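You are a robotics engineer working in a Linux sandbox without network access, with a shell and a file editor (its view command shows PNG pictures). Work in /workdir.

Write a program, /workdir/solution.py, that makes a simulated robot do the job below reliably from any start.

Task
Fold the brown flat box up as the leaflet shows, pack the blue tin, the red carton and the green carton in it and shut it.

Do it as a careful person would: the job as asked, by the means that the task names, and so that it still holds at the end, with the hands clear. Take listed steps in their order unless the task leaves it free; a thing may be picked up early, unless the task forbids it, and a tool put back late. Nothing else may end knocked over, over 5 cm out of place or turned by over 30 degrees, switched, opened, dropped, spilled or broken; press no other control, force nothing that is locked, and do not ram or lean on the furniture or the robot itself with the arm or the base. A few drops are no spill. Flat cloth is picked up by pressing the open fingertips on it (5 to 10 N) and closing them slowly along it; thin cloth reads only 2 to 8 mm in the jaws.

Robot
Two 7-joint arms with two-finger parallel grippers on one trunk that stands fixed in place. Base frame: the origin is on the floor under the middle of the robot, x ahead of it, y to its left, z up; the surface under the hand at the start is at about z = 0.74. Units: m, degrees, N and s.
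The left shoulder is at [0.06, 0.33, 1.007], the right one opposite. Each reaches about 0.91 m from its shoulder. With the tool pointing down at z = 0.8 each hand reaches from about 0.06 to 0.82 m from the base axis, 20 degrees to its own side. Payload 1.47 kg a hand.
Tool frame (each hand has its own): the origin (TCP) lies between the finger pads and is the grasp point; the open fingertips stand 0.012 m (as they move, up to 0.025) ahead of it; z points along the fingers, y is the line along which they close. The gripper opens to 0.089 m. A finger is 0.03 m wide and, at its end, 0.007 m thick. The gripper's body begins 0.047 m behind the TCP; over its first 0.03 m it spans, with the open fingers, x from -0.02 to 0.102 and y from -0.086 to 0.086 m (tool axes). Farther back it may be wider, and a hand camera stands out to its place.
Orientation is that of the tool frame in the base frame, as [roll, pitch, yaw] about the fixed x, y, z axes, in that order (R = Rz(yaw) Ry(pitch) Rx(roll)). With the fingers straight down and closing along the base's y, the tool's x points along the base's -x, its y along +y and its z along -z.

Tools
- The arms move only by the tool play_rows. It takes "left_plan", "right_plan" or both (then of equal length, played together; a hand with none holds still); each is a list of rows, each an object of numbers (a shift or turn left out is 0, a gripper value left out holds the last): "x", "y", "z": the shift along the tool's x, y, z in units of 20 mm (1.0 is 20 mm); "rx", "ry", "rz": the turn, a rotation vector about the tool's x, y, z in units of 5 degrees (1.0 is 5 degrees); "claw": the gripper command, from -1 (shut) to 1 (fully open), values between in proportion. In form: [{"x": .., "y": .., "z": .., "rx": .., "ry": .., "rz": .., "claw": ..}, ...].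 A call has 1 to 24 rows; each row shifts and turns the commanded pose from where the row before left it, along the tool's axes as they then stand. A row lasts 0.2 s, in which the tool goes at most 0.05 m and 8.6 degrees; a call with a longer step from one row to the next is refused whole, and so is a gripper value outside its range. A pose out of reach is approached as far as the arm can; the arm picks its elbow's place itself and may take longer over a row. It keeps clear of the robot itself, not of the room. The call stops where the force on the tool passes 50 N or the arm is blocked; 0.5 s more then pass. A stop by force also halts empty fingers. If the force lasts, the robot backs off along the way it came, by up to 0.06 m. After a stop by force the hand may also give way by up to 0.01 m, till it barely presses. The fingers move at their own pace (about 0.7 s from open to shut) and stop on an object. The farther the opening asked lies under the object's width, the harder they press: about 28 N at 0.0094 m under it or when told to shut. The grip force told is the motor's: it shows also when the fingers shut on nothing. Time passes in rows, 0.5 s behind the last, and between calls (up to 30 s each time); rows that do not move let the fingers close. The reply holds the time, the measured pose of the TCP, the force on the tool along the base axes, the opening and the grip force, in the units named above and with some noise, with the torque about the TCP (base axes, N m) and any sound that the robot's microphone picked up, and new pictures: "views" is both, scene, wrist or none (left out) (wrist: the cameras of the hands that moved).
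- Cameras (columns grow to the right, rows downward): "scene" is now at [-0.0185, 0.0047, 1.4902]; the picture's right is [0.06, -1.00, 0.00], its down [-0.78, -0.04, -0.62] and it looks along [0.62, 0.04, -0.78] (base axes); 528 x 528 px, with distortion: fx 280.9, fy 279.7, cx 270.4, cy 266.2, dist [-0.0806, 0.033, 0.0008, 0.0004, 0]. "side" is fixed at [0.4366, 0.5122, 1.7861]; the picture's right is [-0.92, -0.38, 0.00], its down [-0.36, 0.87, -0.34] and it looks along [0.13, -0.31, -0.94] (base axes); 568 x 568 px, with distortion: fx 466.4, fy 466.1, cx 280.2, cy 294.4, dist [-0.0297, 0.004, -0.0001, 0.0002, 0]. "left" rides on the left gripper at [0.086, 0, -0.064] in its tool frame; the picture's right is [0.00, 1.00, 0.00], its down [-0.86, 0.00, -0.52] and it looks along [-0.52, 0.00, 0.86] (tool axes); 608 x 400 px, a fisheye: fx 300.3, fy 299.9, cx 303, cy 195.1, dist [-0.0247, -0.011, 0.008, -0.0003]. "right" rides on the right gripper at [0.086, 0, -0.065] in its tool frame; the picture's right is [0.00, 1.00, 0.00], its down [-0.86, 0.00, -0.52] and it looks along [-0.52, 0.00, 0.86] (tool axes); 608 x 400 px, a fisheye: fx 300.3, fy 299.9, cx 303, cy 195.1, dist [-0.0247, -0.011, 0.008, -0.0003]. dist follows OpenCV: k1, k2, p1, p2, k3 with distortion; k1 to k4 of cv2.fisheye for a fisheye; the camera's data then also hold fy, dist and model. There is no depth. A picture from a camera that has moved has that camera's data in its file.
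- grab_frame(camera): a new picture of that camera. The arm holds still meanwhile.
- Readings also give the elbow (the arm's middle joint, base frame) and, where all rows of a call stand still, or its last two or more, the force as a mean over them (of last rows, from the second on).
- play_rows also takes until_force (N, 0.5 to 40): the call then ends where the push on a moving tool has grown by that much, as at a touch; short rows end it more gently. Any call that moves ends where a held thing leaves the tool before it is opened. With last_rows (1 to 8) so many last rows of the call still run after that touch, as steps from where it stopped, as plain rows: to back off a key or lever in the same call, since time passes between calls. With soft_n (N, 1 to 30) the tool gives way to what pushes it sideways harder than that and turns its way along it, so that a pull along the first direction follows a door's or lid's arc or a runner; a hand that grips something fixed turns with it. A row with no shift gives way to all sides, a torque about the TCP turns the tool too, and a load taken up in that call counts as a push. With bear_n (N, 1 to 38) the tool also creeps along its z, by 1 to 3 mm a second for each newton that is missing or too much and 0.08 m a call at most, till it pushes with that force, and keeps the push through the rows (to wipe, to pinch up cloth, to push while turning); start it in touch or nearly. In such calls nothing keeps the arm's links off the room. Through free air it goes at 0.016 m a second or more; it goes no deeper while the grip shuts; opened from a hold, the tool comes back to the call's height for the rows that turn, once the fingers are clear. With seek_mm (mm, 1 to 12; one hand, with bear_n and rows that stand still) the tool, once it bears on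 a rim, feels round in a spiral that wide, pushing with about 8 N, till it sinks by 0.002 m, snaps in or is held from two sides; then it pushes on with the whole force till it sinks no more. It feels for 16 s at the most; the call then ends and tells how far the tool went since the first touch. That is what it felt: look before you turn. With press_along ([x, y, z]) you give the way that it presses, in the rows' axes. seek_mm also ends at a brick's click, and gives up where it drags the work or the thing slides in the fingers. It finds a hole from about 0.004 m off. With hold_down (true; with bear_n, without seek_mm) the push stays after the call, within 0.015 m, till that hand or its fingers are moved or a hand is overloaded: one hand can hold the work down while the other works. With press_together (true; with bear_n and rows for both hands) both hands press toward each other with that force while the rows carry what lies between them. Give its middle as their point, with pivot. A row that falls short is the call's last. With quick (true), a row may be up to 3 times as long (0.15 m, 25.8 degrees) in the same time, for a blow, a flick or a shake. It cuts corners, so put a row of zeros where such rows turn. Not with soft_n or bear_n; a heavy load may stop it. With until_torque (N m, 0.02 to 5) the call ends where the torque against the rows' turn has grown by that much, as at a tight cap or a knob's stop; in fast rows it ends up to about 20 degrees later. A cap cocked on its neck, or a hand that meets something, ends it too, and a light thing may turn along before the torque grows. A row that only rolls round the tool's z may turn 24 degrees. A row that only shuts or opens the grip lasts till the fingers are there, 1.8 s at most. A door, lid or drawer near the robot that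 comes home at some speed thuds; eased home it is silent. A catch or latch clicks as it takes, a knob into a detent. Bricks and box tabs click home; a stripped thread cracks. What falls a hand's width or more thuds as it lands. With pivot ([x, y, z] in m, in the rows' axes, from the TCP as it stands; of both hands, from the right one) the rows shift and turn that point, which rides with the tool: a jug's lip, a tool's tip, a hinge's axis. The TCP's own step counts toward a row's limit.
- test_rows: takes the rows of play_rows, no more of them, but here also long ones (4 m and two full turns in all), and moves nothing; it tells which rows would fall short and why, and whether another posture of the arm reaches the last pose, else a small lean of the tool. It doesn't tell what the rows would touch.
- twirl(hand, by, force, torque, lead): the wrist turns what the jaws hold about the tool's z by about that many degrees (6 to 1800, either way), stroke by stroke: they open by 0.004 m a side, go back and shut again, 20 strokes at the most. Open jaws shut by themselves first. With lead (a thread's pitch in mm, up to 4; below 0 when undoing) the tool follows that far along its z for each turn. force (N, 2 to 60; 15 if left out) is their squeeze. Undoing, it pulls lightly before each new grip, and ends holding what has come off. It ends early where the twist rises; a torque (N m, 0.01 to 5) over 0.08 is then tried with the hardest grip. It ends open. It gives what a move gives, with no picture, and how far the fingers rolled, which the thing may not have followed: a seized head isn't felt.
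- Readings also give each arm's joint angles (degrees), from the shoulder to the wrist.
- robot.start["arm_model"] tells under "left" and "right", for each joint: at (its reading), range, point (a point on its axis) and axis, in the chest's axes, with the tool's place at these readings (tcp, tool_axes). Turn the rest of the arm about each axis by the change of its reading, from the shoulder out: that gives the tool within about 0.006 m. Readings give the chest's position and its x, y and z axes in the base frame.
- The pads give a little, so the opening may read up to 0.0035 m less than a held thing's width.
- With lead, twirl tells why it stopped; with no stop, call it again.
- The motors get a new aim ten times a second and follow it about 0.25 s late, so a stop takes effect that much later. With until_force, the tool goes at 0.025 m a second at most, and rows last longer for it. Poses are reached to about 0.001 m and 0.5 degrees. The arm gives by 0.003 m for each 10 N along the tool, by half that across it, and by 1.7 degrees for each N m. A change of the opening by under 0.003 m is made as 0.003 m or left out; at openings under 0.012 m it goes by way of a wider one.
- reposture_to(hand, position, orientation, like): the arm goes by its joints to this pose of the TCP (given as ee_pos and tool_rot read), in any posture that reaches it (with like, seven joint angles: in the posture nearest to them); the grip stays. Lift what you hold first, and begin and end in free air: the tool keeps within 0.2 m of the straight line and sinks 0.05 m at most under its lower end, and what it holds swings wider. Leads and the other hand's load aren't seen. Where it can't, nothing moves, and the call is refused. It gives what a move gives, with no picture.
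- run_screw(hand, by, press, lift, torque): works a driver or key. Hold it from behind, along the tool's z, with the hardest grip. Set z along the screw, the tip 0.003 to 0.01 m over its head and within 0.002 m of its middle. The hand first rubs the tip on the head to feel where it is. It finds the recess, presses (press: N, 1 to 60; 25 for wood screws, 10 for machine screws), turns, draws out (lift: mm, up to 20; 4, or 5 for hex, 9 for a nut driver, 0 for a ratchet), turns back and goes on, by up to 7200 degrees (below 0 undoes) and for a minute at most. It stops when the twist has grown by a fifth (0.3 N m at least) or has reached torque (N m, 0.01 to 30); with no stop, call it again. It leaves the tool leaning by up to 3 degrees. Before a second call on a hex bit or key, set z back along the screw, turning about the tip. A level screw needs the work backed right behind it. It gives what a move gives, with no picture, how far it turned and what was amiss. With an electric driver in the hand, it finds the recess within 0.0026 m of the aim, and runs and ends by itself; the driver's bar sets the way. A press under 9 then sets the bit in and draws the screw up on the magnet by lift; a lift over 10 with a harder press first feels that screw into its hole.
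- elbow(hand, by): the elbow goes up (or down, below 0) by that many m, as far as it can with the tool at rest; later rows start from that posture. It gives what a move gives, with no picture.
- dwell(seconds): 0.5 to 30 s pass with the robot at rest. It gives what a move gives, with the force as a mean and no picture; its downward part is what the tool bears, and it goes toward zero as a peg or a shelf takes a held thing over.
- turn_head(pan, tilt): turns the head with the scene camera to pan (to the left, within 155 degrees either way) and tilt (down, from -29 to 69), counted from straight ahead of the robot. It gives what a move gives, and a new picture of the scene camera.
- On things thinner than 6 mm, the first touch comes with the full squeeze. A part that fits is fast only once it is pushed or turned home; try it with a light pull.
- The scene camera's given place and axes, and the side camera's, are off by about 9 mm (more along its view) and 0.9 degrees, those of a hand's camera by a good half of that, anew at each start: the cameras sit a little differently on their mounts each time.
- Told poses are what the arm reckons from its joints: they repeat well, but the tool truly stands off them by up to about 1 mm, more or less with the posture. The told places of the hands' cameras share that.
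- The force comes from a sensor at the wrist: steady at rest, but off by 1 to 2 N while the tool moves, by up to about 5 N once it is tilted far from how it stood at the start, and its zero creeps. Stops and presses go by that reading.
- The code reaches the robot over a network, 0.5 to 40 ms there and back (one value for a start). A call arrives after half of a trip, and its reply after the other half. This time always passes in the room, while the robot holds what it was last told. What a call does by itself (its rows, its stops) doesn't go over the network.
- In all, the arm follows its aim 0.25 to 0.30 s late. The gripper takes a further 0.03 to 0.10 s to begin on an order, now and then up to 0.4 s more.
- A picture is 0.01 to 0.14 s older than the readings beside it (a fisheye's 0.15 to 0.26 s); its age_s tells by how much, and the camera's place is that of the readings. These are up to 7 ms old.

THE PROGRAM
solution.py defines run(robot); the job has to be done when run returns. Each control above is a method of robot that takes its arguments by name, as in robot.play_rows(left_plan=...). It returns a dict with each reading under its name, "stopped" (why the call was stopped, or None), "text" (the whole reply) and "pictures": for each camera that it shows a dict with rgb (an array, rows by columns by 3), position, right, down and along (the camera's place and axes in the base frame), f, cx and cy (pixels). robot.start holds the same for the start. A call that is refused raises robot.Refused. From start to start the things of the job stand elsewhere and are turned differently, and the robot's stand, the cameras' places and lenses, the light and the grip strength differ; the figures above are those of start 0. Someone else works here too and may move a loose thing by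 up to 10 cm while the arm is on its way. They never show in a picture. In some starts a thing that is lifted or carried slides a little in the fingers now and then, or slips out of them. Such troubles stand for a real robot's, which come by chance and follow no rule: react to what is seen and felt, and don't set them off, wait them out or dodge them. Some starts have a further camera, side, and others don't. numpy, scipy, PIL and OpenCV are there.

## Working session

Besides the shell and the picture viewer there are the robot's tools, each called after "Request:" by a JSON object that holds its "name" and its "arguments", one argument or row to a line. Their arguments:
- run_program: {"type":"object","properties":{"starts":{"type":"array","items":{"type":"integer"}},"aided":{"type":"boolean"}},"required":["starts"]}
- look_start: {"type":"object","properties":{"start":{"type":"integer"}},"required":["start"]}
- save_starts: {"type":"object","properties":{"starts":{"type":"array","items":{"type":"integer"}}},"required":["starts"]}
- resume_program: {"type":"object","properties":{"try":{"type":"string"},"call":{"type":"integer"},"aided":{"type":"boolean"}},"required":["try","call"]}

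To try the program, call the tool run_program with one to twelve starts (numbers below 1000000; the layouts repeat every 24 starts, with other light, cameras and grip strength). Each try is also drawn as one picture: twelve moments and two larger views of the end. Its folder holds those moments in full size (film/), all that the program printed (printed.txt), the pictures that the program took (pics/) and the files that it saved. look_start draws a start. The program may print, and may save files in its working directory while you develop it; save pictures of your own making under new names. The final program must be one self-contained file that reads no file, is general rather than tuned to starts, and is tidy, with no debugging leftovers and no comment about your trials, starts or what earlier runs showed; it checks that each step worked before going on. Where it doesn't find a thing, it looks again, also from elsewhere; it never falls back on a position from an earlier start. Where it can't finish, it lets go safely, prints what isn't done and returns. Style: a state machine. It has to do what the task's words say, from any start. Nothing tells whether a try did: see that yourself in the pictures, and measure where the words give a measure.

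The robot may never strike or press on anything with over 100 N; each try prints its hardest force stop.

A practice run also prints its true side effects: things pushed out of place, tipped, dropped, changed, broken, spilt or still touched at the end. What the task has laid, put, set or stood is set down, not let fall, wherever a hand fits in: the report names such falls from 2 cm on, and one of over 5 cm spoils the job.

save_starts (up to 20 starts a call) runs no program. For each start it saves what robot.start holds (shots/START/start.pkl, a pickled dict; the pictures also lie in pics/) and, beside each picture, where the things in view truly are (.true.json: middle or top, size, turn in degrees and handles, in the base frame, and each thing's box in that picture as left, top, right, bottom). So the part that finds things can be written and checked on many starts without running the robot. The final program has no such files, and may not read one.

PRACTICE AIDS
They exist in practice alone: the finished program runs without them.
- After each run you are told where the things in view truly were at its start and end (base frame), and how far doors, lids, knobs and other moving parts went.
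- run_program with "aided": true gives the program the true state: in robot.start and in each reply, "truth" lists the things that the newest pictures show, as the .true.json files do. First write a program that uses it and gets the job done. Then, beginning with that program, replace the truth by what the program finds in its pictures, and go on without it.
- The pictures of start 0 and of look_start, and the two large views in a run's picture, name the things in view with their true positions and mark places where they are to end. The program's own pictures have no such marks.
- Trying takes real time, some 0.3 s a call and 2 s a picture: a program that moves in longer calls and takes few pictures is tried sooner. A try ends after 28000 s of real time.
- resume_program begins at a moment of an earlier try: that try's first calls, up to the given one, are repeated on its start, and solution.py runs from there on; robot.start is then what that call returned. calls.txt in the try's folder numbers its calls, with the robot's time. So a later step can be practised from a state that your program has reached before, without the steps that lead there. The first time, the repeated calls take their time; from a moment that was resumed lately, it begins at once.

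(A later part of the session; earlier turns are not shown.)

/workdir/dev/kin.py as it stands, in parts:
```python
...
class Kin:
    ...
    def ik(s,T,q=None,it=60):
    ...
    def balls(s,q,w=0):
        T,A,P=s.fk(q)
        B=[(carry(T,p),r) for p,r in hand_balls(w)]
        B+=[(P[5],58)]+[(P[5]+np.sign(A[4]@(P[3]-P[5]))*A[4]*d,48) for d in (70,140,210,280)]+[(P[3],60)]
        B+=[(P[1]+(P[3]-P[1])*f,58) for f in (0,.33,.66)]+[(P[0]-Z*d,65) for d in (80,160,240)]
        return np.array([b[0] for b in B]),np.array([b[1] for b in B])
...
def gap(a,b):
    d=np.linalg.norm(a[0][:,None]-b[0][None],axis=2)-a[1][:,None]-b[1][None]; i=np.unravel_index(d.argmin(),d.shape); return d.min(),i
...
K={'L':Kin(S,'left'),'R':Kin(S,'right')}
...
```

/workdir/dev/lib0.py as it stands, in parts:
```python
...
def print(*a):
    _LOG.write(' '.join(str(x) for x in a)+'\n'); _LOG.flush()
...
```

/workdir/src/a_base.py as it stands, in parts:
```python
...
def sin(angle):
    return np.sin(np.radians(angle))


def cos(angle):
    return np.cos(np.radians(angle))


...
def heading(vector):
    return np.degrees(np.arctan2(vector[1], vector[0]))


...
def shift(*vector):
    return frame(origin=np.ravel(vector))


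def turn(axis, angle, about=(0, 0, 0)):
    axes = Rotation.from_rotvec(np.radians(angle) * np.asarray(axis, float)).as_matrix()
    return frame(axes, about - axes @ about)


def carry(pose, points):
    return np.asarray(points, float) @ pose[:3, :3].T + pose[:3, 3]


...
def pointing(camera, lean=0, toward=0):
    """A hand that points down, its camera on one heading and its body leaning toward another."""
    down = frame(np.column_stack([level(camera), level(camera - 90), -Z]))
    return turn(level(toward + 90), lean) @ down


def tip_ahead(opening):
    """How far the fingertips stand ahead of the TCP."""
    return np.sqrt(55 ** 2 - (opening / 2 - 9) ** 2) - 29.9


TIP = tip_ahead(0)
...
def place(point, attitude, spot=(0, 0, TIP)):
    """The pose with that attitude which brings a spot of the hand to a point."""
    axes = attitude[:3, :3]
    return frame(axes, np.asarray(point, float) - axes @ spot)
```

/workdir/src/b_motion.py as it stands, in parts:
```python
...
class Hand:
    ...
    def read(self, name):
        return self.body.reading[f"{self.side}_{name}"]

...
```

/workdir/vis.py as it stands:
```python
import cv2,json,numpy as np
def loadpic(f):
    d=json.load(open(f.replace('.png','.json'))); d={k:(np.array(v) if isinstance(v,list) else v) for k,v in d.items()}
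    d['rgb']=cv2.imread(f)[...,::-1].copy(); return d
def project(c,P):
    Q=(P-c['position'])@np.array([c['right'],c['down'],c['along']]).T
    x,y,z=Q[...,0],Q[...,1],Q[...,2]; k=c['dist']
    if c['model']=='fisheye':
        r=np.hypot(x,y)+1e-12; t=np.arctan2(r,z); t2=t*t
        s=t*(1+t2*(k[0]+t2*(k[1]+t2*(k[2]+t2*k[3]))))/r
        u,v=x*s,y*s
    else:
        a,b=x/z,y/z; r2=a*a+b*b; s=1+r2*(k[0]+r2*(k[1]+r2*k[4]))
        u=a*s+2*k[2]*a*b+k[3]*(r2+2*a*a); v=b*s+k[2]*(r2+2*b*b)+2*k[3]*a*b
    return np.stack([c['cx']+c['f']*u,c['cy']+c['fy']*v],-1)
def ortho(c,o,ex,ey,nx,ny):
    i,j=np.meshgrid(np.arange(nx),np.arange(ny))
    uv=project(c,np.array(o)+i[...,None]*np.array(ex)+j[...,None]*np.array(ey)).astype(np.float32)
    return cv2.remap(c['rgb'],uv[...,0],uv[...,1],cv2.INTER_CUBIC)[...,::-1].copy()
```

```bash
cd /workdir && ls shots/16/pics v runs/00[3-8]*/pics | head -120
```

```text
runs/003_start17/pics:
000_left.json
000_left.png
000_right.json
000_right.png
000_scene.json
000_scene.png
000_side.json
000_side.png
001_left.json
001_left.png
003_left.json
003_left.png
005_left.json
005_left.png
007_left.json
007_left.png
010_left.json
010_left.png
012_left.json
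012_left.png
014_left.json
014_left.png
016_left.json
016_left.png
019_left.json
019_left.png
021_left.json
021_left.png
023_left.json
023_left.png

runs/004_start16/pics:
000_left.json
000_left.png
000_right.json
000_right.png
000_scene.json
000_scene.png
000_side.json
000_side.png
003_right.json
003_right.png
006_right.json
006_right.png
008_right.json
008_right.png
010_right.json
010_right.png

runs/005_start16/pics:
000_left.json
000_left.png
000_right.json
000_right.png
000_scene.json
000_scene.png
000_side.json
000_side.png
017_left.json
017_left.png
019_left.json
019_left.png

runs/006_start16/pics:
000_left.json
000_left.png
000_right.json
000_right.png
000_scene.json
000_scene.png
000_side.json
000_side.png
017_left.json
017_left.png

runs/007_start16/pics:
000_left.json
000_left.png
000_right.json
000_right.png
000_scene.json
000_scene.png
000_side.json
000_side.png

runs/008_start16/pics:
000_left.json
000_left.png
000_right.json
000_right.png
000_scene.json
000_scene.png
000_side.json
000_side.png

runs/008_start17/pics:
000_left.json
000_left.png
000_right.json
000_right.png
000_scene.json
000_scene.png
000_side.json
000_side.png

shots/16/pics:
000_left.json
000_left.png
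000_left.true.json
000_right.json
000_right.png
000_right.true.json
000_scene.json
000_scene.png
000_scene.true.json
000_side.json
000_side.png
000_side.true.json
```

View /workdir/start0/pics/000_left.png

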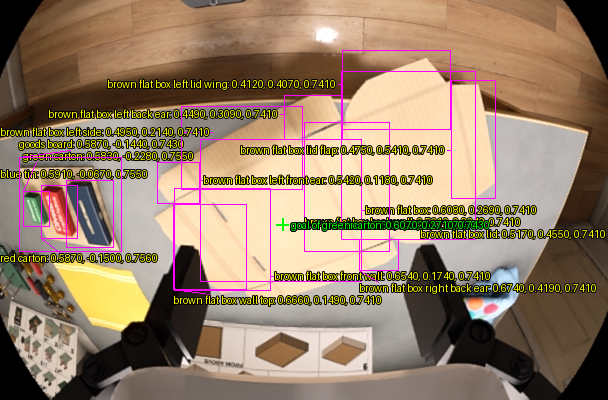

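```bash
cd /workdir && cat > dev/o1.py <<'E'
import sys; sys.path.insert(0,'/workdir')
from vis import *
import glob
t=json.load(open('shots/17/pics/000_scene.true.json')); T={x['name']:x for x in t}
b=T['brown flat box']; print(b)
a=np.radians(b['yaw']); ex=np.array([np.cos(a),np.sin(a),0]); ey=np.array([-np.sin(a),np.cos(a),0])
ims=[]
for f in sorted(glob.glob('runs/003_start17/pics/*_left.png')):
    c=loadpic(f); print(f,c['position'],c['along'])
for f in ('003','007'):
    c=loadpic(f'runs/003_start17/pics/{f}_left.png')
    o=np.array([*b['centre'][:2],0.743])+ex*0.17+ey*0.345
    ims.append(ortho(c,o,-ey*0.0005,-ex*0.0005,1100,680))
cv2.imwrite('v/o1.png',np.vstack(ims))
E
python3 dev/o1.py
```

```text
Traceback (most recent call last):
  File "/workdir/dev/o1.py", line 4, in <module>
    t=json.load(open('shots/17/pics/000_scene.true.json')); T={x['name']:x for x in t}
                                                               ~^^^^^^^^
TypeError: string indices must be integers, not 'str'
```

View /workdir/v/o1.png

```text
The path /workdir/v/o1.png does not exist. Please provide a valid path.
```

```bash
cd /workdir && python3 -c "
import json; t=json.load(open('shots/17/pics/000_scene.true.json')); print(t.keys())" && sed -i "s/for x in t}/for x in t['things']}/" dev/o1.py && python3 dev/o1.py
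```

```text
dict_keys(['time_s', 'things'])
{'name': 'brown flat box', 'centre': [0.425, 0.197, 0.741], 'size': [0.203, 0.163, 0.003], 'yaw': 0.0, 'tilt': 0, 'foot_top_z': [0.74, 0.743], 'box': [210, 223, 260, 271]}
runs/003_start17/pics/000_left.png [0.3261 0.2088 1.1284] [ 0.5194  0.0012 -0.8545]
runs/003_start17/pics/001_left.png [0.3262 0.2087 1.1284] [ 0.5196  0.001  -0.8544]
runs/003_start17/pics/003_left.png [0.4822 0.3518 1.0054] [ 0.8658 -0.133  -0.4825]
runs/003_start17/pics/005_left.png [0.4621 0.2228 1.0052] [ 0.8669 -0.1324 -0.4807]
runs/003_start17/pics/007_left.png [0.4416 0.0942 1.0056] [ 0.8661 -0.1323 -0.4821]
runs/003_start17/pics/010_left.png [0.4819 0.3512 0.9344] [ 0.8659 -0.1346 -0.4817]
runs/003_start17/pics/012_left.png [0.4617 0.2225 0.9354] [ 0.866  -0.1333 -0.4818]
runs/003_start17/pics/014_left.png [0.4424 0.0947 0.9348] [ 0.8658 -0.1312 -0.4829]
runs/003_start17/pics/016_left.png [0.3437 0.1995 1.0144] [ 0.5201 -0.0043 -0.8541]
runs/003_start17/pics/019_left.png [0.3445 0.2007 0.9454] [ 0.5147  0.0009 -0.8574]
runs/003_start17/pics/021_left.png [0.3441 0.3592 0.9441] [ 0.5181  0.0032 -0.8554]
runs/003_start17/pics/023_left.png [0.3441 0.0795 0.9442] [ 0.5157  0.0076 -0.8567]
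```

View /workdir/v/o1.png

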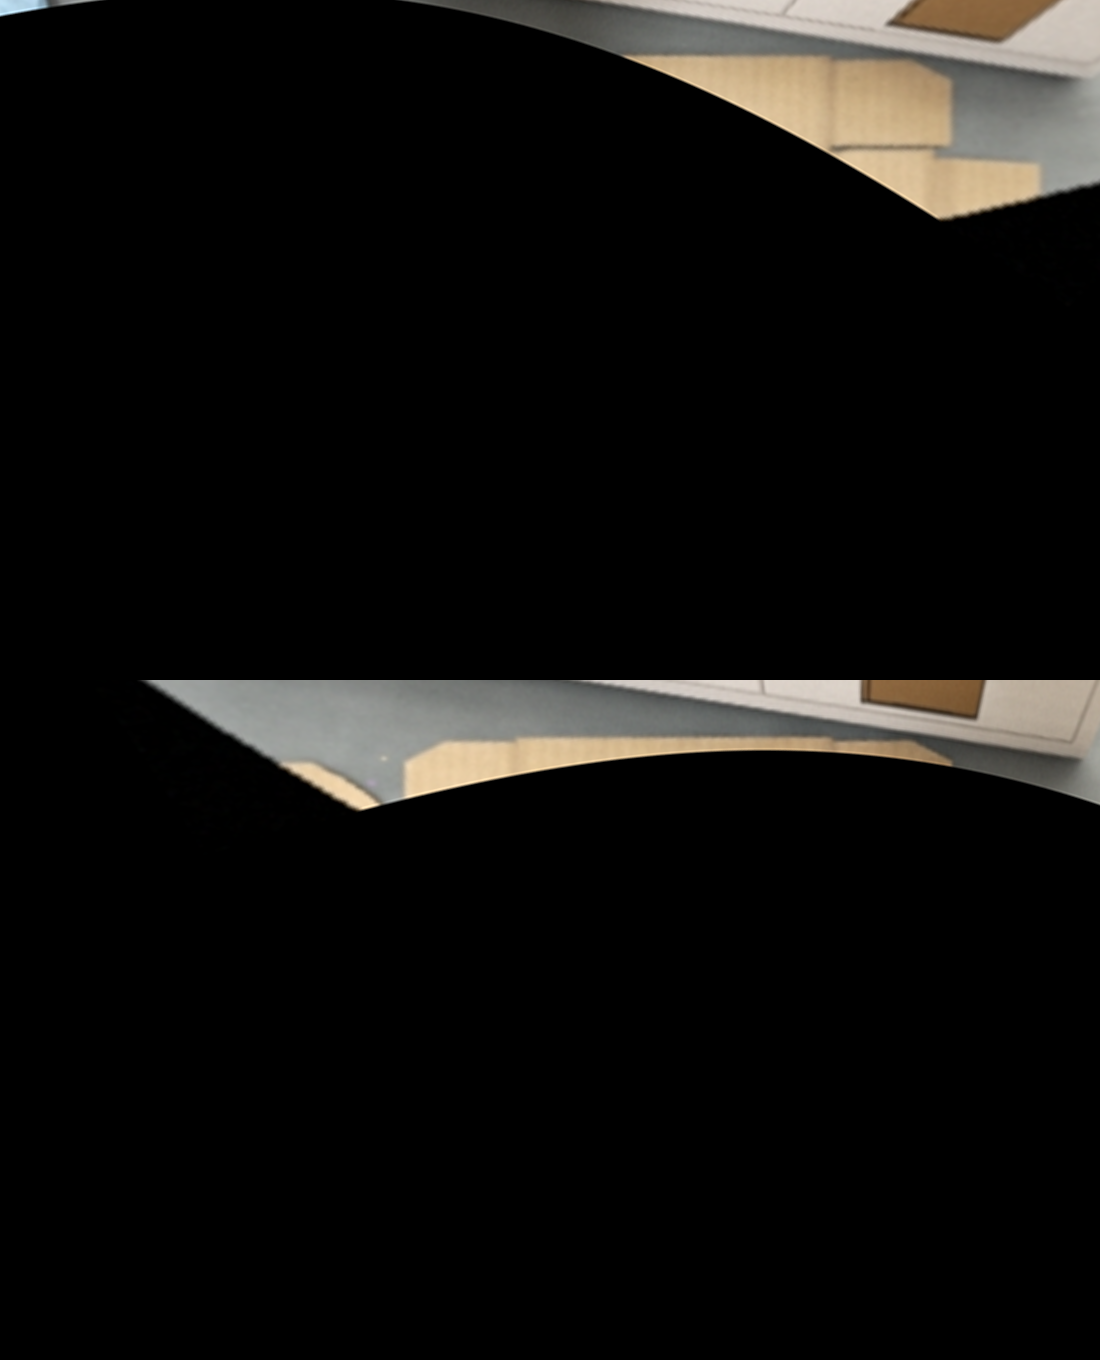

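```bash
cd /workdir && sed -i "s/for f in ('003','007')/for f in ('021','023')/; s/print(f,c\['position'\],c\['along'\])/pass/" dev/o1.py && python3 dev/o1.py
```

```text
{'name': 'brown flat box', 'centre': [0.425, 0.197, 0.741], 'size': [0.203, 0.163, 0.003], 'yaw': 0.0, 'tilt': 0, 'foot_top_z': [0.74, 0.743], 'box': [210, 223, 260, 271]}
```

View /workdir/v/o1.png

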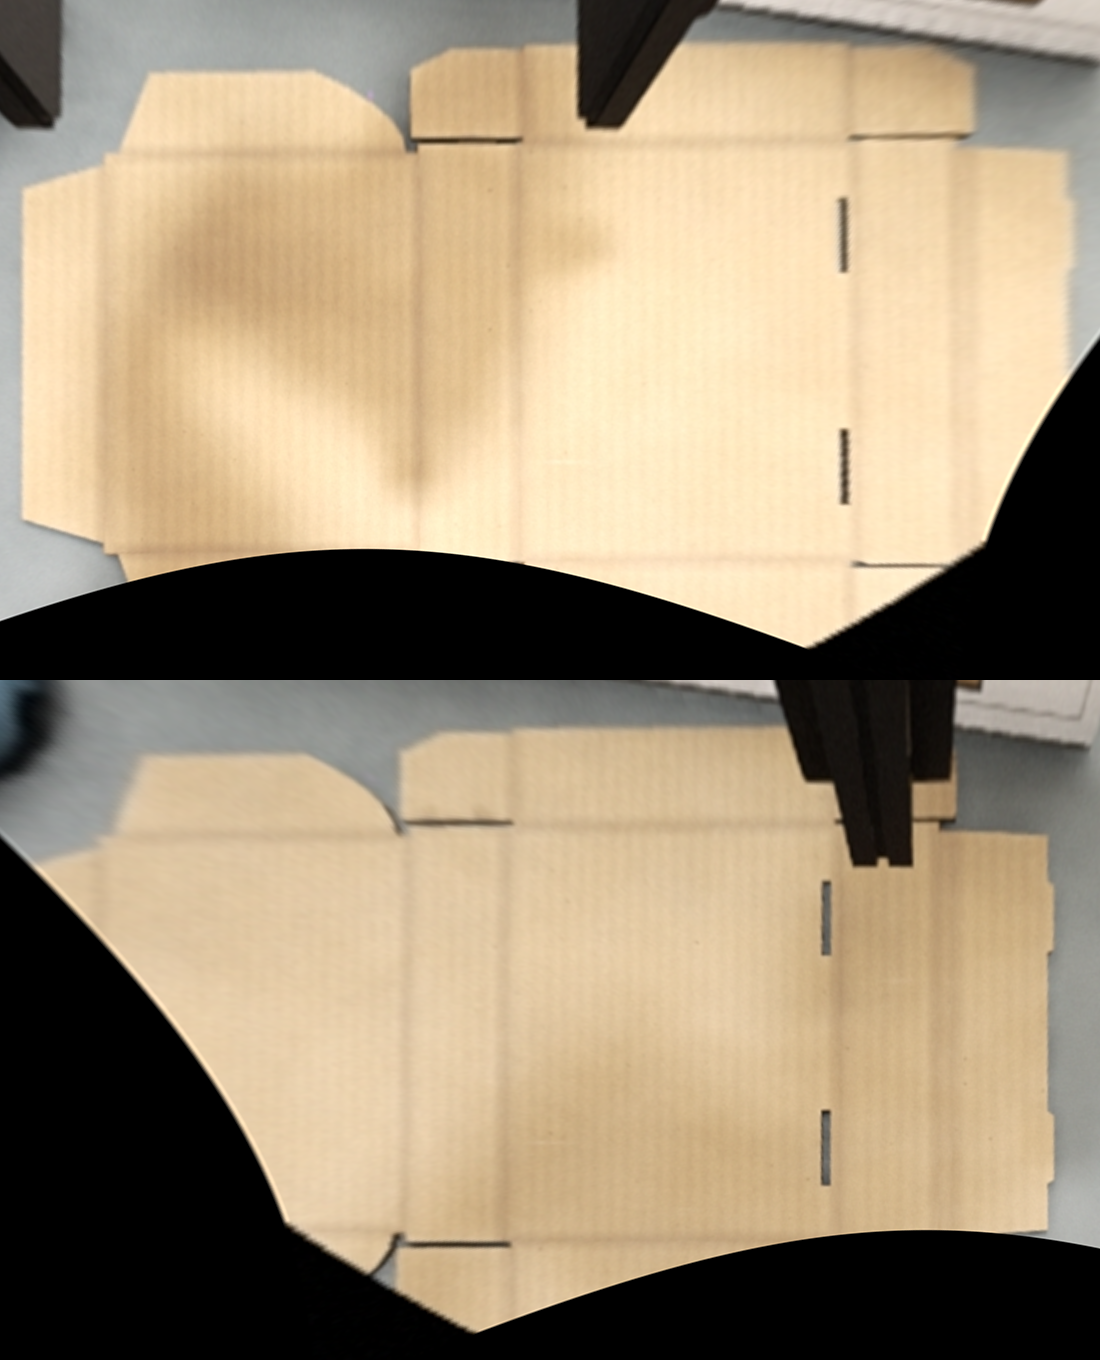

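```bash
cd /workdir && cat > src/c_box.py <<'E'


# ----------------------------------------------------------------- the box

CARD = 3.0            # thickness
WALL = 48.0           # a wall's height, from hinge to edge
HINGE_X, HINGE_Y = 101.5, 81.6
EAR_Y, WING_X = 78.2, 97.2
TOP_Y, INNER_Y, INNER_END = -129.5, -136.4, -183.5
LID_Y, FLAP_Y, FLAP_END = 129.7, 282.7, 322.7
NEAR, FAR, FRONT, BACK = -1, 1, -1, 1
SIDE = {NEAR: "near", FAR: "far"}
END = {FRONT: "front", BACK: "back"}


def mirrored(half):
    return half + [(-x, y) for x, y in half[::-1]]


def list_panels():
    """Each panel's parent, a point on its hinge, the hinge's axis and its outline when flat."""
    panels = {
        "floor": (None, (0, 0), X, mirrored([(HINGE_X, -HINGE_Y), (HINGE_X, HINGE_Y)])),
        "front wall": ("floor", (0, -HINGE_Y), -X, mirrored([(102, TOP_Y), (102, -HINGE_Y)])),
        "wall top": ("front wall", (0, TOP_Y), -X, mirrored([(97.5, INNER_Y), (97.5, TOP_Y)])),
        "inner wall": ("wall top", (0, INNER_Y), -X, mirrored(
            [(41, INNER_END), (42, INNER_END - 3), (73, INNER_END - 3), (74, INNER_END),
             (97, INNER_END), (97, INNER_Y)])),
        "back wall": ("floor", (0, HINGE_Y), X, mirrored([(101.5, HINGE_Y), (101.5, LID_Y)])),
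        "lid": ("back wall", (0, LID_Y), X, mirrored([(WING_X, LID_Y), (WING_X, FLAP_Y)])),
        "flap": ("lid", (0, FLAP_Y), X, mirrored([(92, FLAP_Y), (81, FLAP_END)])),
    }
    for s, side in SIDE.items():
        def sided(outline):
            return [(s * x, y) for x, y in outline][::s]
        rim = HINGE_X + WALL
        panels[f"{side} side"] = ("floor", (s * HINGE_X, 0), -s * Y, sided(
            [(HINGE_X, -EAR_Y), (rim, -EAR_Y), (rim, EAR_Y), (HINGE_X, EAR_Y)]))
        for e, reach in ((FRONT, 137), (BACK, 132)):
            ear = [(103.5, EAR_Y), (148, EAR_Y), (148, reach - 19), (138, reach), (103.5, reach)]
            panels[f"{side} {END[e]} ear"] = (f"{side} side", (0, e * EAR_Y), e * X,
                                              sided([(x, e * y) for x, y in ear][::e]))
        panels[f"{side} wing"] = ("lid", (s * WING_X, 0), -s * Y, sided(
            [(WING_X, 135), (108, 139), (119, 148), (129, 162), (137.2, 179), (137.2, 261),
             (WING_X, 275)]))
    return panels


PANELS = list_panels()


def folding(name, angles):
    """The pose that takes a panel from the flat blank to where these folds put it."""
    parent, point, axis, _ = PANELS[name]
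    if parent is None:
        return np.eye(4)
    return folding(parent, angles) @ turn(axis, angles.get(name, 0), (*point, CARD / 2))
E
cat > dev/geo.py <<'E'
import sys; sys.path.insert(0,'/workdir/dev')
from kin import *
exec(open('/workdir/src/c_box.py').read())
from scipy.spatial import cKDTree
def grid(xs,ys,zs,step=4):
    g=[np.linspace(a,b,max(2,int(abs(b-a)/step)+1)) for a,b in (xs,ys,zs)]
    P=np.stack(np.meshgrid(*g,indexing='ij'),-1); m=np.ones(P.shape[:3],bool); m[1:-1,1:-1,1:-1]=False
    return P[m]
def hand_pts(w=0):
    t=tip_ahead(w); P={}
    f=[];k=[]
    for sg in (1,-1):
        f.append(grid((-15,15),(sg*w/2,sg*(w/2+7)),(t-11,t),3))
        f.append(grid((-15,15),(sg*w/2,sg*(w/2+15)),(t-45,t-11),3))
        for z,y in ((45,18),(52,26),(60,38),(71,52)): k.append(grid((-17,17),(sg*w/2,sg*(w/2*.8+y)),(t-z-8,t-z)))
    P['finger']=np.vstack(f); k.append(grid((-20,20),(-52-w/3,52+w/3),(-77,-50))); k.append(grid((-37,37),(-55,55),(-150,-77),6)); P['palm']=np.vstack(k)
    u=np.random.default_rng(0).normal(size=(400,3)); u/=np.linalg.norm(u,axis=1)[:,None]
    P['cam']=np.vstack([u*24+(86,0,-68),grid((20,86),(-15,15),(-115,-85),6)])
    return P
_H={}
def panel_pts(name,step=3):
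    o=np.array(PANELS[name][3],np.float32); lo,hi=o.min(0),o.max(0)
    P=np.stack(np.meshgrid(np.linspace(lo[0],hi[0],int((hi[0]-lo[0])/step)+2),np.linspace(lo[1],hi[1],int((hi[1]-lo[1])/step)+2)),-1).reshape(-1,2)
    P=P[[cv2.pointPolygonTest(o,tuple(map(float,p)),True)>-.1 for p in P]]
    return np.c_[P,np.full(len(P),1.5)]
PP={n:panel_pts(n) for n in PANELS}
def clear(T,angles,w=0,parts=('palm','cam'),skip=(),table=True):
    """least distance between hand parts (pose T in the box frame) and panels"""
    if w not in _H: _H[w]={k:cKDTree(v) for k,v in hand_pts(w).items()}
    I=np.linalg.inv(T); best=(1e9,)
    for n in PANELS:
        if n in skip: continue
        Q=carry(I@folding(n,angles),PP[n])
        for p in parts:
            d=_H[w][p].query(Q,distance_upper_bound=60)[0].min()-1.5
            if d<best[0]: best=(round(d),p,n)
    if table:
        for p in parts:
            d=carry(T,_H[w][p].data)[:,2].min()
            if d<best[0] and p!='finger': best=(round(d),p,'table')
    return best
def box(x,y,yaw): return shift(x,y,740)@turn(Z,yaw)
E
cat > dev/pairs6.py <<'E'
from geo import *
import itertools
def ear(s,e,a,att):
    d = np.array([-s * sin(a), e * cos(a), 0]); n = np.array([s * cos(a), e * sin(a), 0])
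    corner = np.array([np.clip(3 * n[0], -1, 1) * 9, np.clip(3 * n[1], -1, 1) * 15, 0])
    return place(np.array([s * 107, e * 78.2, 20]) + 36 * d + 1.5 * n + corner, att)
BOXES=[box(360,200,0),box(440,200,5),box(550,200,0),box(550,200,20)]
A={'near side':79,'far side':76,'far front ear':86,'far back ear':86}
def ratt(a,cam):
    v=np.array([-12+14*np.clip((a-50)/60,0,1),-12,0]); return pointing(cam,np.linalg.norm(v),heading(v))
for cam in (-90,90):
  W=[]
  for B in BOXES:
    q=None;L=[];ew=0
    for e in (1,-1):
      for a in (0,60,100,150):
        T=ear(-1,e,a,ratt(a,cam)); q,er=K['R'].ik(B@T,q); ew=max(ew,er); L.append(K['R'].balls(q))
        if B is BOXES[0]: print(e,a,clear(T,{**A,'near back ear':a if e>0 else 86,'near front ear':a if e<0 else 0}),end='; ')
    W.append(L); print('worker err',round(ew,1),np.degrees(q))
  res=[]
  for sp,(lean,tw),c in itertools.product([(10,30),(30,20),(20,45),(30,0)],[(15,45),(25,20),(25,45),(25,70),(25,90)],(-45,0,45,90)):
    H=place((*sp,7),pointing(c,lean,tw)); cl=clear(H,A)
    if cl[0]<5: continue
    gs=[];es=[]
    for B,L in zip(BOXES,W):
        q,e=K['L'].ik(B@H,it=30); b=K['L'].balls(q); gs.append(min(gap(b,l)[0] for l in L)); es.append(e)
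    if max(es)<1: res.append((round(min(gs)),sp,lean,tw,c,np.round(gs),cl))
  res.sort(key=lambda r:-r[0])
  for r in res[:8]: print('   ',r)
E
cd dev && time python3 pairs6.py
```

```text
1 0 (14, 'palm', 'near back ear'); 1 60 (8, 'palm', 'near back ear'); 1 100 (8, 'palm', 'near back ear'); 1 150 (12, 'palm', 'near back ear'); -1 0 (19, 'palm', 'near front ear'); -1 60 (16, 'palm', 'near front ear'); -1 100 (15, 'palm', 'near front ear'); -1 150 (17, 'palm', 'near front ear'); worker err 0.0 [ 86.4  22.2 -22.8 126.3  35.   27.1 125.4]
worker err 0.0 [ 71.2  27.7 -18.  115.9  32.6  33.6 113.9]
worker err 0.0 [ 61.2  38.8 -18.   97.4  32.   41.9 114.2]
worker err 0.0 [ 55.   41.7 -16.8  91.   30.6  49.9  92.3]
    (6, (20, 45), 25, 45, 45, array([23., 20.,  6., 26.]), (12, 'palm', 'far back ear'))
    (3, (20, 45), 25, 70, 0, array([ 3.,  5.,  6., 12.]), (6, 'cam', 'far side'))
    (3, (20, 45), 25, 70, 45, array([ 3.,  4.,  6., 12.]), (15, 'palm', 'far back ear'))
    (2, (20, 45), 25, 20, 45, array([25., 19.,  2., 24.]), (14, 'cam', 'far side'))
    (-4, (30, 20), 25, 20, 90, array([24., 18., -4., 18.]), (6, 'palm', 'far side'))
    (-4, (30, 20), 25, 45, 90, array([16., 11., -4., 19.]), (12, 'palm', 'far side'))
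    (-8, (10, 30), 25, 45, 45, array([ 8.,  7., -8., 13.]), (8, 'cam', 'far back ear'))
    (-8, (10, 30), 25, 45, 90, array([ 5.,  5., -8.,  5.]), (9, 'palm', 'far back ear'))
1 0 (14, 'palm', 'near back ear'); 1 60 (8, 'palm', 'near back ear'); 1 100 (8, 'palm', 'near back ear'); 1 150 (12, 'palm', 'near back ear'); -1 0 (19, 'palm', 'near front ear'); -1 60 (16, 'palm', 'near front ear'); -1 100 (15, 'palm', 'near front ear'); -1 150 (17, 'palm', 'near front ear'); worker err 0.0 [ 73.2  20.6  -9.7 127.1  25.5  24.6 -48. ]
worker err 0.0 [ 65.9  27.  -12.4 116.2  28.4  32.4 -63.3]
worker err 0.0 [ 57.8  38.2 -14.   97.6  28.5  40.9 -63.7]
worker err 0.0 [ 54.5  41.6 -16.1  91.   30.   49.8 -87.3]
    (6, (20, 45), 25, 45, 45, array([23., 20.,  6., 26.]), (12, 'palm', 'far back ear'))
    (3, (20, 45), 25, 70, 0, array([ 3.,  5.,  6., 12.]), (6, 'cam', 'far side'))
    (3, (20, 45), 25, 70, 45, array([ 3.,  4.,  6., 12.]), (15, 'palm', 'far back ear'))
    (2, (20, 45), 25, 20, 45, array([25., 19.,  2., 24.]), (14, 'cam', 'far side'))
    (-4, (30, 20), 25, 20, 90, array([24., 18., -4., 18.]), (6, 'palm', 'far side'))
    (-4, (30, 20), 25, 45, 90, array([16., 11., -4., 19.]), (12, 'palm', 'far side'))
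    (-8, (10, 30), 25, 45, 45, array([ 8.,  7., -8., 13.]), (8, 'cam', 'far back ear'))
    (-8, (10, 30), 25, 45, 90, array([ 5.,  5., -8.,  5.]), (9, 'palm', 'far back ear'))
real	0m4.025s
user	0m3.971s
sys	0m0.078s
```

```bash
cd /workdir && cat > dev/pairs7.py <<'E'
from geo import *
import itertools
def ear(s,e,a,cam,ly=0):
    d = np.array([-s * sin(a), e * cos(a), 0]); n = np.array([s * cos(a), e * sin(a), 0])
    corner = np.array([np.clip(3 * n[0], -1, 1) * 11, np.clip(3 * n[1], -1, 1) * 15, 0])
    v=np.array([s*14*max(cos(a),0),ly,0])
    return place(np.array([s * 107, e * 78.2, 10]) + 36 * d + 1.5 * n + corner, pointing(cam,np.linalg.norm(v),heading(v)))
BOXES=[box(360,200,0),box(440,200,5),box(550,200,0),box(550,200,20)]
A={'near side':79,'far side':76,'far front ear':86,'far back ear':86}
for wh,hh,s,cams,lys in (('R','L',-1,(-90,90),(0,-10)),('L','R',1,(90,-90),(0,))):
 for cam,ly in itertools.product(cams,lys):
  W=[]; print(wh,'cam',cam,'ly',ly)
  for B in BOXES:
    q=None;L=[];ew=0;j7=[]
    for e in (1,-1):
      for a in (0,60,100,150):
        T=ear(s,e,a,cam,ly); q,er=K[wh].ik(B@T,q); ew=max(ew,er); L.append(K[wh].balls(q)); j7.append(np.degrees(q[6]))
    W.append(L); print('   err',round(ew,1),round(min(j7)),round(max(j7)),end=';')
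  print()
  res=[]
  for y,lean,c in itertools.product((-30,0,30),(-25,-12,0,12,25),(90,-90)):
    H=place((-s*101.5,y,14),pointing(c,lean,90))
    gs=[];es=[]
    for B,L in zip(BOXES,W):
        q,e=K[hh].ik(B@H,it=30); b=K[hh].balls(q); gs.append(min(gap(b,l)[0] for l in L)); es.append(e)
    if max(es)<1: res.append((round(min(gs)),y,lean,c,np.round(gs),clear(H,A)))
  res.sort(key=lambda r:-r[0])
  for r in res[:4]+[r for r in res if r[2]==0][:2]: print('   ',r)
E
cd dev && time python3 pairs7.py
```

```text
R cam -90 ly 0
   err 0.0 135 158;   err 0.0 125 152;   err 581.1 144 156;   err 0.0 103 132;
    (-1, -30, -12, -90, array([ 3.,  2.,  3., -1.]), (5, 'palm', 'far side'))
    (-1, 0, -12, 90, array([ 6., 12., -1.,  6.]), (5, 'palm', 'far side'))
    (-1, 0, -12, -90, array([ 6., 13., -1.,  6.]), (5, 'palm', 'far side'))
    (-2, -30, -12, 90, array([ 3.,  2.,  3., -2.]), (5, 'palm', 'far side'))
    (-5, -30, 0, 90, array([ 6., 14., -1., -5.]), (10, 'palm', 'far side'))
    (-5, -30, 0, -90, array([ 6., 14., -0., -5.]), (10, 'palm', 'far side'))
R cam -90 ly -10
   err 0.0 124 153;   err 0.0 114 147;   err 0.0 114 147;   err 0.0 85 122;
    (4, 30, 25, 90, array([21., 17.,  4., 23.]), (1, 'palm', 'far side'))
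    (4, 30, 25, -90, array([21., 17.,  4., 23.]), (1, 'palm', 'far side'))
    (-3, -30, -12, 90, array([18., 14., -0., -3.]), (5, 'palm', 'far side'))
    (-3, -30, -12, -90, array([18., 14.,  0., -3.]), (5, 'palm', 'far side'))
    (-18, -30, 0, 90, array([  4.,  -2., -15., -18.]), (10, 'palm', 'far side'))
    (-18, -30, 0, -90, array([  4.,  -2., -15., -18.]), (10, 'palm', 'far side'))
R cam 90 ly 0
   err 0.0 -36 -6;   err 0.0 -49 -21;   err 578.0 -36 -25;   err 0.0 -75 -47;
    (-1, -30, -12, -90, array([10.,  2.,  3., -1.]), (5, 'palm', 'far side'))
    (-1, 0, -12, 90, array([11., 12., -1.,  6.]), (5, 'palm', 'far side'))
    (-1, 0, -12, -90, array([11., 13., -1.,  6.]), (5, 'palm', 'far side'))
    (-2, -30, -12, 90, array([10.,  2.,  3., -2.]), (5, 'palm', 'far side'))
    (-5, -30, 0, 90, array([ 9., 13., -1., -5.]), (10, 'palm', 'far side'))
    (-5, -30, 0, -90, array([ 9., 13., -1., -5.]), (10, 'palm', 'far side'))
R cam 90 ly -10
   err 0.0 -46 -9;   err 0.0 -62 -24;   err 0.0 -63 -29;   err 0.0 -94 -57;
    (4, 30, 25, 90, array([21., 17.,  4., 23.]), (1, 'palm', 'far side'))
    (4, 30, 25, -90, array([21., 17.,  4., 23.]), (1, 'palm', 'far side'))
    (-3, -30, -12, 90, array([18., 14., -0., -3.]), (5, 'palm', 'far side'))
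    (-3, -30, -12, -90, array([18., 14.,  0., -3.]), (5, 'palm', 'far side'))
    (-18, -30, 0, 90, array([  4.,  -2., -15., -18.]), (10, 'palm', 'far side'))
    (-18, -30, 0, -90, array([  4.,  -2., -15., -18.]), (10, 'palm', 'far side'))
L cam 90 ly 0
   err 0.0 86 115;   err 0.0 88 111;   err 0.0 84 106;   err 1.6 98 123;
    (17, -30, -25, 90, array([32., 28., 17., 38.]), (-1, 'palm', 'near side'))
    (17, -30, -25, -90, array([32., 28., 17., 38.]), (-1, 'palm', 'near side'))
    (2, 0, -25, 90, array([15., 11.,  2., 21.]), (-1, 'palm', 'near side'))
    (2, 0, -25, -90, array([15., 11.,  2., 21.]), (-1, 'palm', 'near side'))
    (-19, 0, 0, 90, array([  3.,  -5., -17., -19.]), (9, 'palm', 'near side'))
    (-19, 0, 0, -90, array([  3.,  -5., -17., -19.]), (9, 'palm', 'near side'))
L cam -90 ly 0
   err 0.0 -94 -64;   err 0.0 -92 -68;   err 0.0 -96 -74;   err 1.8 -82 -57;
    (18, -30, -25, 90, array([33., 29., 18., 39.]), (-1, 'palm', 'near side'))
    (18, -30, -25, -90, array([33., 29., 18., 39.]), (-1, 'palm', 'near side'))
    (2, 0, -25, 90, array([15., 11.,  2., 22.]), (-1, 'palm', 'near side'))
    (2, 0, -25, -90, array([15., 11.,  2., 22.]), (-1, 'palm', 'near side'))
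    (-19, 0, 0, 90, array([  3.,  -4., -17., -19.]), (9, 'palm', 'near side'))
    (-19, 0, 0, -90, array([  3.,  -4., -17., -19.]), (9, 'palm', 'near side'))
real	0m6.032s
user	0m5.722s
sys	0m0.144s
```

```bash
cd /workdir && cat dev/layouts.py; ls v
```

```text
import sys; sys.path.insert(0,'/workdir')
from vis import *; from mont import mont
import json
ims=[]
for s in range(24):
    c=loadpic(f'shots/{s}/pics/000_side.png')
    S=0.0033
    im=ortho(c,[0.95,0.75,0.741],[0,-S,0],[-S,0,0],380,260)
    def px(x,y): return (int((0.75-y)/S),int((0.95-x)/S))
    for x in (0.2,0.4,0.6,0.8): cv2.line(im,px(x,0.75),px(x,-0.5),(0,255,255),1)
    for y in (-0.2,0,0.2,0.4,0.6): cv2.line(im,px(0.1,y),px(0.95,y),(0,255,255) if y else (0,0,255),1)
    cv2.circle(im,px(0.06,-0.33),int(0.70/S),(255,0,0),1)
    cv2.putText(im,str(s),(5,20),0,0.7,(0,0,255),2)
    ims.append(im)
cv2.imwrite('v/a.png',np.vstack([np.hstack(ims[i*4:i*4+4]) for i in range(6)]))
a.png
b.png
c.png
o1.png
```

```bash
cd /workdir && ls shots/*/pics/000_side.png | wc -l; python3 dev/layouts.py; python3 -c "
import cv2; a=cv2.imread('v/a.png'); print(a.shape)"
```

```text
24
(1560, 1520, 3)
```

View /workdir/v/a.png

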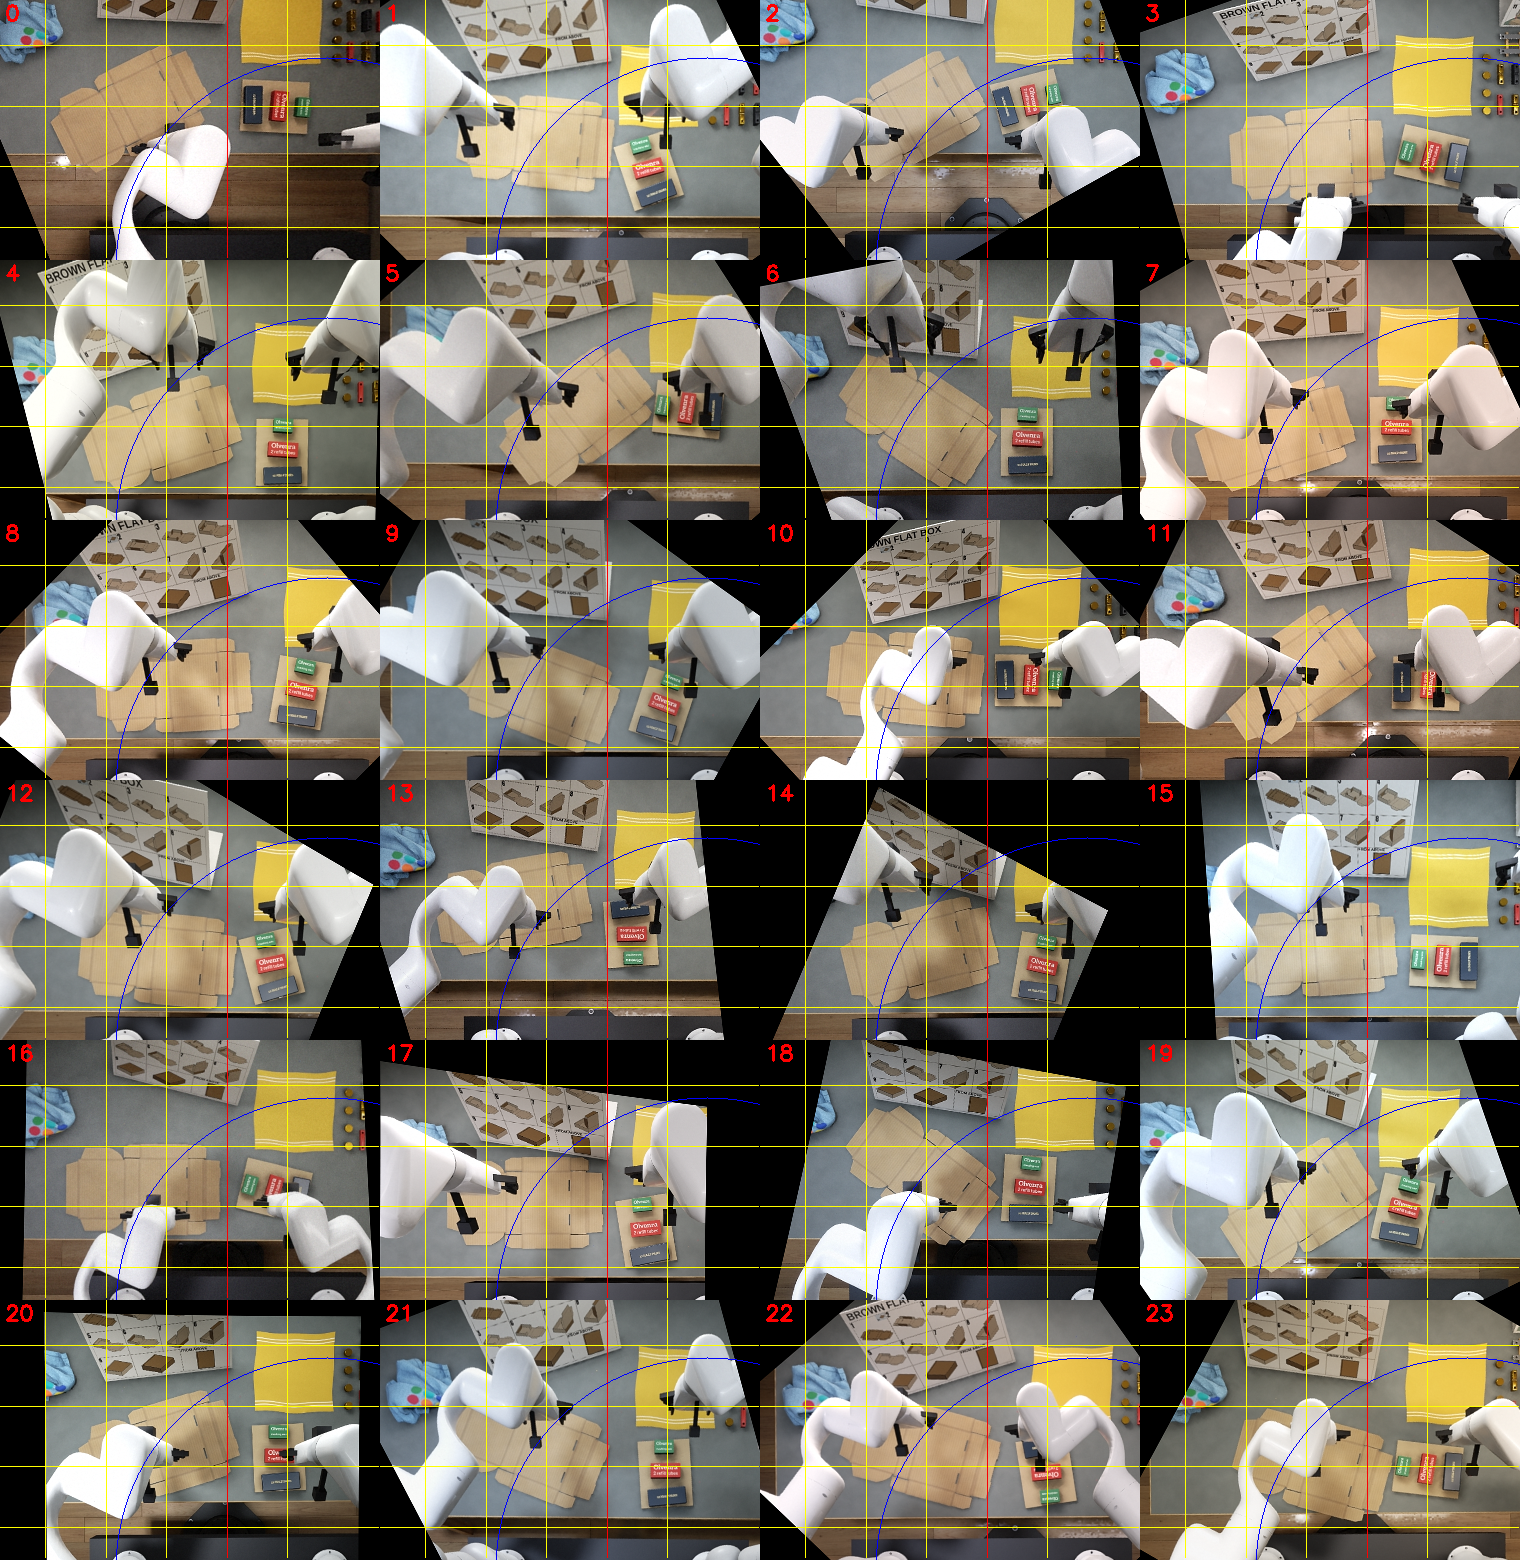

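```bash
cd /workdir && cat > dev/pairs8.py <<'E'
from geo import *
import itertools
def ear(s,e,a,cam,lx,ly):
    d = np.array([-s * sin(a), e * cos(a), 0]); n = np.array([s * cos(a), e * sin(a), 0])
    v=np.array([s*lx*max(cos(a),0),ly,0]); att=pointing(cam,np.linalg.norm(v),heading(v))
    m=att[:3,:3].T@n
    spot=(-15*np.clip(3*m[0],-1,1),-7*np.clip(3*m[1],-1,1),TIP)
    return place(np.array([s * 104, e * 78.2, 14]) + 36 * d + 1.5 * n, att, spot)
BOXES=[box(360,200,0),box(380,200,0),box(400,200,0),box(380,200,10),box(380,200,-10),box(380,230,0),box(440,200,5),box(520,200,20)]
A={'near side':79,'far side':76,'far front ear':86,'far back ear':86}
H=place((-25,-25,7),pointing(-85,20,230))
for cam,lx,ly in ((0,4,20),(0,4,30),(0,4,38),(0,0,38),(-90,4,38)):
  print(cam,lx,ly,min(clear(ear(-1,1,a,cam,lx,ly),{**A,'near back ear':a}) for a in range(0,151,15)), 'tip low',round(min(carry(ear(-1,1,a,cam,lx,ly),hand_pts()['finger'])[:,2].min() for a in range(0,151,15))))
  for B in BOXES:
    q=None;ew=0;g=1e9;Q=[]
    qh,e=K['R'].ik(B@H); b=K['R'].balls(qh)
    for a in (0,60,100,150):
        T=ear(-1,1,a,cam,lx,ly); q,er=K['L'].ik(B@T,q); ew=max(ew,er); g=min(g,gap(b,K['L'].balls(q))[0]); Q.append(np.degrees(q))
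    print('   ',B[:2,3],round(heading(B[:,0])),'err',round(ew,1),'gap',round(g),Q[0])
E
cd dev && time python3 pairs8.py
```

```text
0 4 20 (8, 'palm', 'near back ear') tip low 7
    [360. 200.] 0 err 66.6 gap 58 [-12.7 -40.6  -5.1 181.   27.7  39.  -39. ]
    [380. 200.] 0 err 16.7 gap 58 [ -6.7 -30.7  -7.4 181.   31.9  32.8 -40.7]
    [400. 200.] 0 err 0.0 gap 58 [  5.4 -25.6 -20.3 179.2  25.6  28.1 -36. ]
    [380. 200.] 10 err 191.9 gap 58 [-14.4 -91.1  10.7 181.   32.8  71.7 -14.8]
    [380. 200.] -10 err 0.0 gap 58 [  0.4 -20.3 -19.3 174.3  24.2  33.2 -48.7]
    [380. 230.] 0 err 0.0 gap 58 [ -7.7 -28.4 -18.7 180.3  20.7  33.  -41.9]
    [440. 200.] 5 err 0.0 gap 58 [ 15.8 -19.7 -23.2 175.2  33.6  23.  -32.5]
    [520. 200.] 20 err 0.0 gap 58 [ 42.7  -9.8 -33.3 167.3  53.5  12.5 -22.6]
0 4 30 (12, 'palm', 'near back ear') tip low 5
    [360. 200.] 0 err 0.0 gap 69 [-13.6 -27.  -16.2 181.   33.2  41.  -55.7]
    [380. 200.] 0 err 0.0 gap 69 [ -5.4 -22.2 -20.7 177.6  35.8  38.2 -55.4]
    [400. 200.] 0 err 0.0 gap 69 [ -1.  -17.5 -21.3 173.8  40.3  37.3 -56.7]
    [380. 200.] 10 err 73.4 gap 69 [-19.5 -38.5   1.2 181.   48.9  43.1 -48.7]
    [380. 200.] -10 err 0.0 gap 69 [ -6.3 -11.3 -19.  167.7  34.9  43.2 -64.5]
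    [380. 230.] 0 err 0.0 gap 69 [-13.3 -18.2 -19.9 174.1  33.5  41.2 -60.5]
    [440. 200.] 5 err 0.0 gap 69 [  8.  -13.8 -23.3 170.9  49.8  33.4 -54.6]
    [520. 200.] 20 err 0.0 gap 69 [ 34.1  -7.7 -31.9 165.2  76.4  22.7 -50.4]
0 4 38 (14, 'palm', 'near back ear') tip low 4
    [360. 200.] 0 err 0.0 gap 72 [-15.7 -16.5 -20.6 175.5  38.7  47.  -68.1]
    [380. 200.] 0 err 0.0 gap 72 [-11.4 -12.7 -20.8 172.3  43.   46.5 -68.5]
    [400. 200.] 0 err 0.0 gap 72 [ -8.3  -9.1 -20.5 168.9  46.6  46.5 -68.8]
    [380. 200.] 10 err 16.0 gap 72 [-22.  -24.4  -8.2 181.   51.7  44.9 -64.1]
    [380. 200.] -10 err 0.0 gap 72 [-12.3  -3.1 -18.1 162.2  39.2  51.8 -73.4]
    [380. 230.] 0 err 0.0 gap 72 [-19.1  -8.9 -19.3 168.5  39.4  49.4 -71.5]
    [440. 200.] 5 err 0.0 gap 72 [ -1.1  -6.9 -21.5 166.9  55.8  43.6 -66.8]
    [520. 200.] 20 err 0.0 gap 72 [ 21.9  -4.3 -28.  164.3  82.8  33.9 -63.2]
0 0 38 (13, 'palm', 'near back ear') tip low 5
    [360. 200.] 0 err 0.0 gap 72 [-14.5 -14.  -19.7 173.   36.4  48.9 -64. ]
    [380. 200.] 0 err 0.0 gap 72 [-11.  -10.4 -19.6 169.6  40.1  48.6 -64.3]
    [400. 200.] 0 err 0.0 gap 72 [ -8.4  -7.  -19.2 166.3  43.2  48.7 -64.4]
    [380. 200.] 10 err 0.0 gap 72 [-10.3 -22.3 -21.4 180.1  42.6  43.2 -56.6]
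    [380. 200.] -10 err 0.0 gap 72 [-11.4  -1.5 -17.5 159.8  36.   53.6 -68.8]
    [380. 230.] 0 err 0.0 gap 72 [-18.3  -7.  -18.4 166.   36.5  51.3 -67.1]
    [440. 200.] 5 err 0.0 gap 72 [ -2.5  -4.8 -19.8 164.2  51.4  46.3 -62. ]
    [520. 200.] 20 err 0.0 gap 72 [ 15.6  -2.6 -23.5 162.3  75.4  37.4 -56.9]
-90 4 38 (8, 'palm', 'near side') tip low -5
    [360. 200.] 0 err 0.0 gap 45 [ -10.6  -15.7  -24.4  174.5   38.9   46.2 -157. ]
    [380. 200.] 0 err 0.0 gap 45 [  -7.4  -11.8  -23.5  171.1   43.6   46.1 -157.8]
    [400. 200.] 0 err 0.0 gap 45 [  -5.4   -8.2  -22.2  167.6   47.3   46.4 -158.4]
    [380. 200.] 10 err 7.0 gap 45 [  -9.6  -24.   -21.7  181.    46.9   40.7 -150.4]
    [380. 200.] -10 err 0.0 gap 45 [ -10.1   -2.4  -19.1  161.1   40.1   51.9 -162.9]
    [380. 230.] 0 err 0.0 gap 45 [ -15.3   -8.2  -21.8  167.4   40.1   49.3 -160.9]
    [440. 200.] 5 err 0.0 gap 45 [   0.1   -5.8  -22.   165.5   56.3   43.9 -156.5]
    [520. 200.] 20 err 0.0 gap 45 [  19.8   -3.1  -26.3  162.9   82.2   34.7 -152.7]
real	0m2.173s
user	0m1.908s
sys	0m0.160s
```

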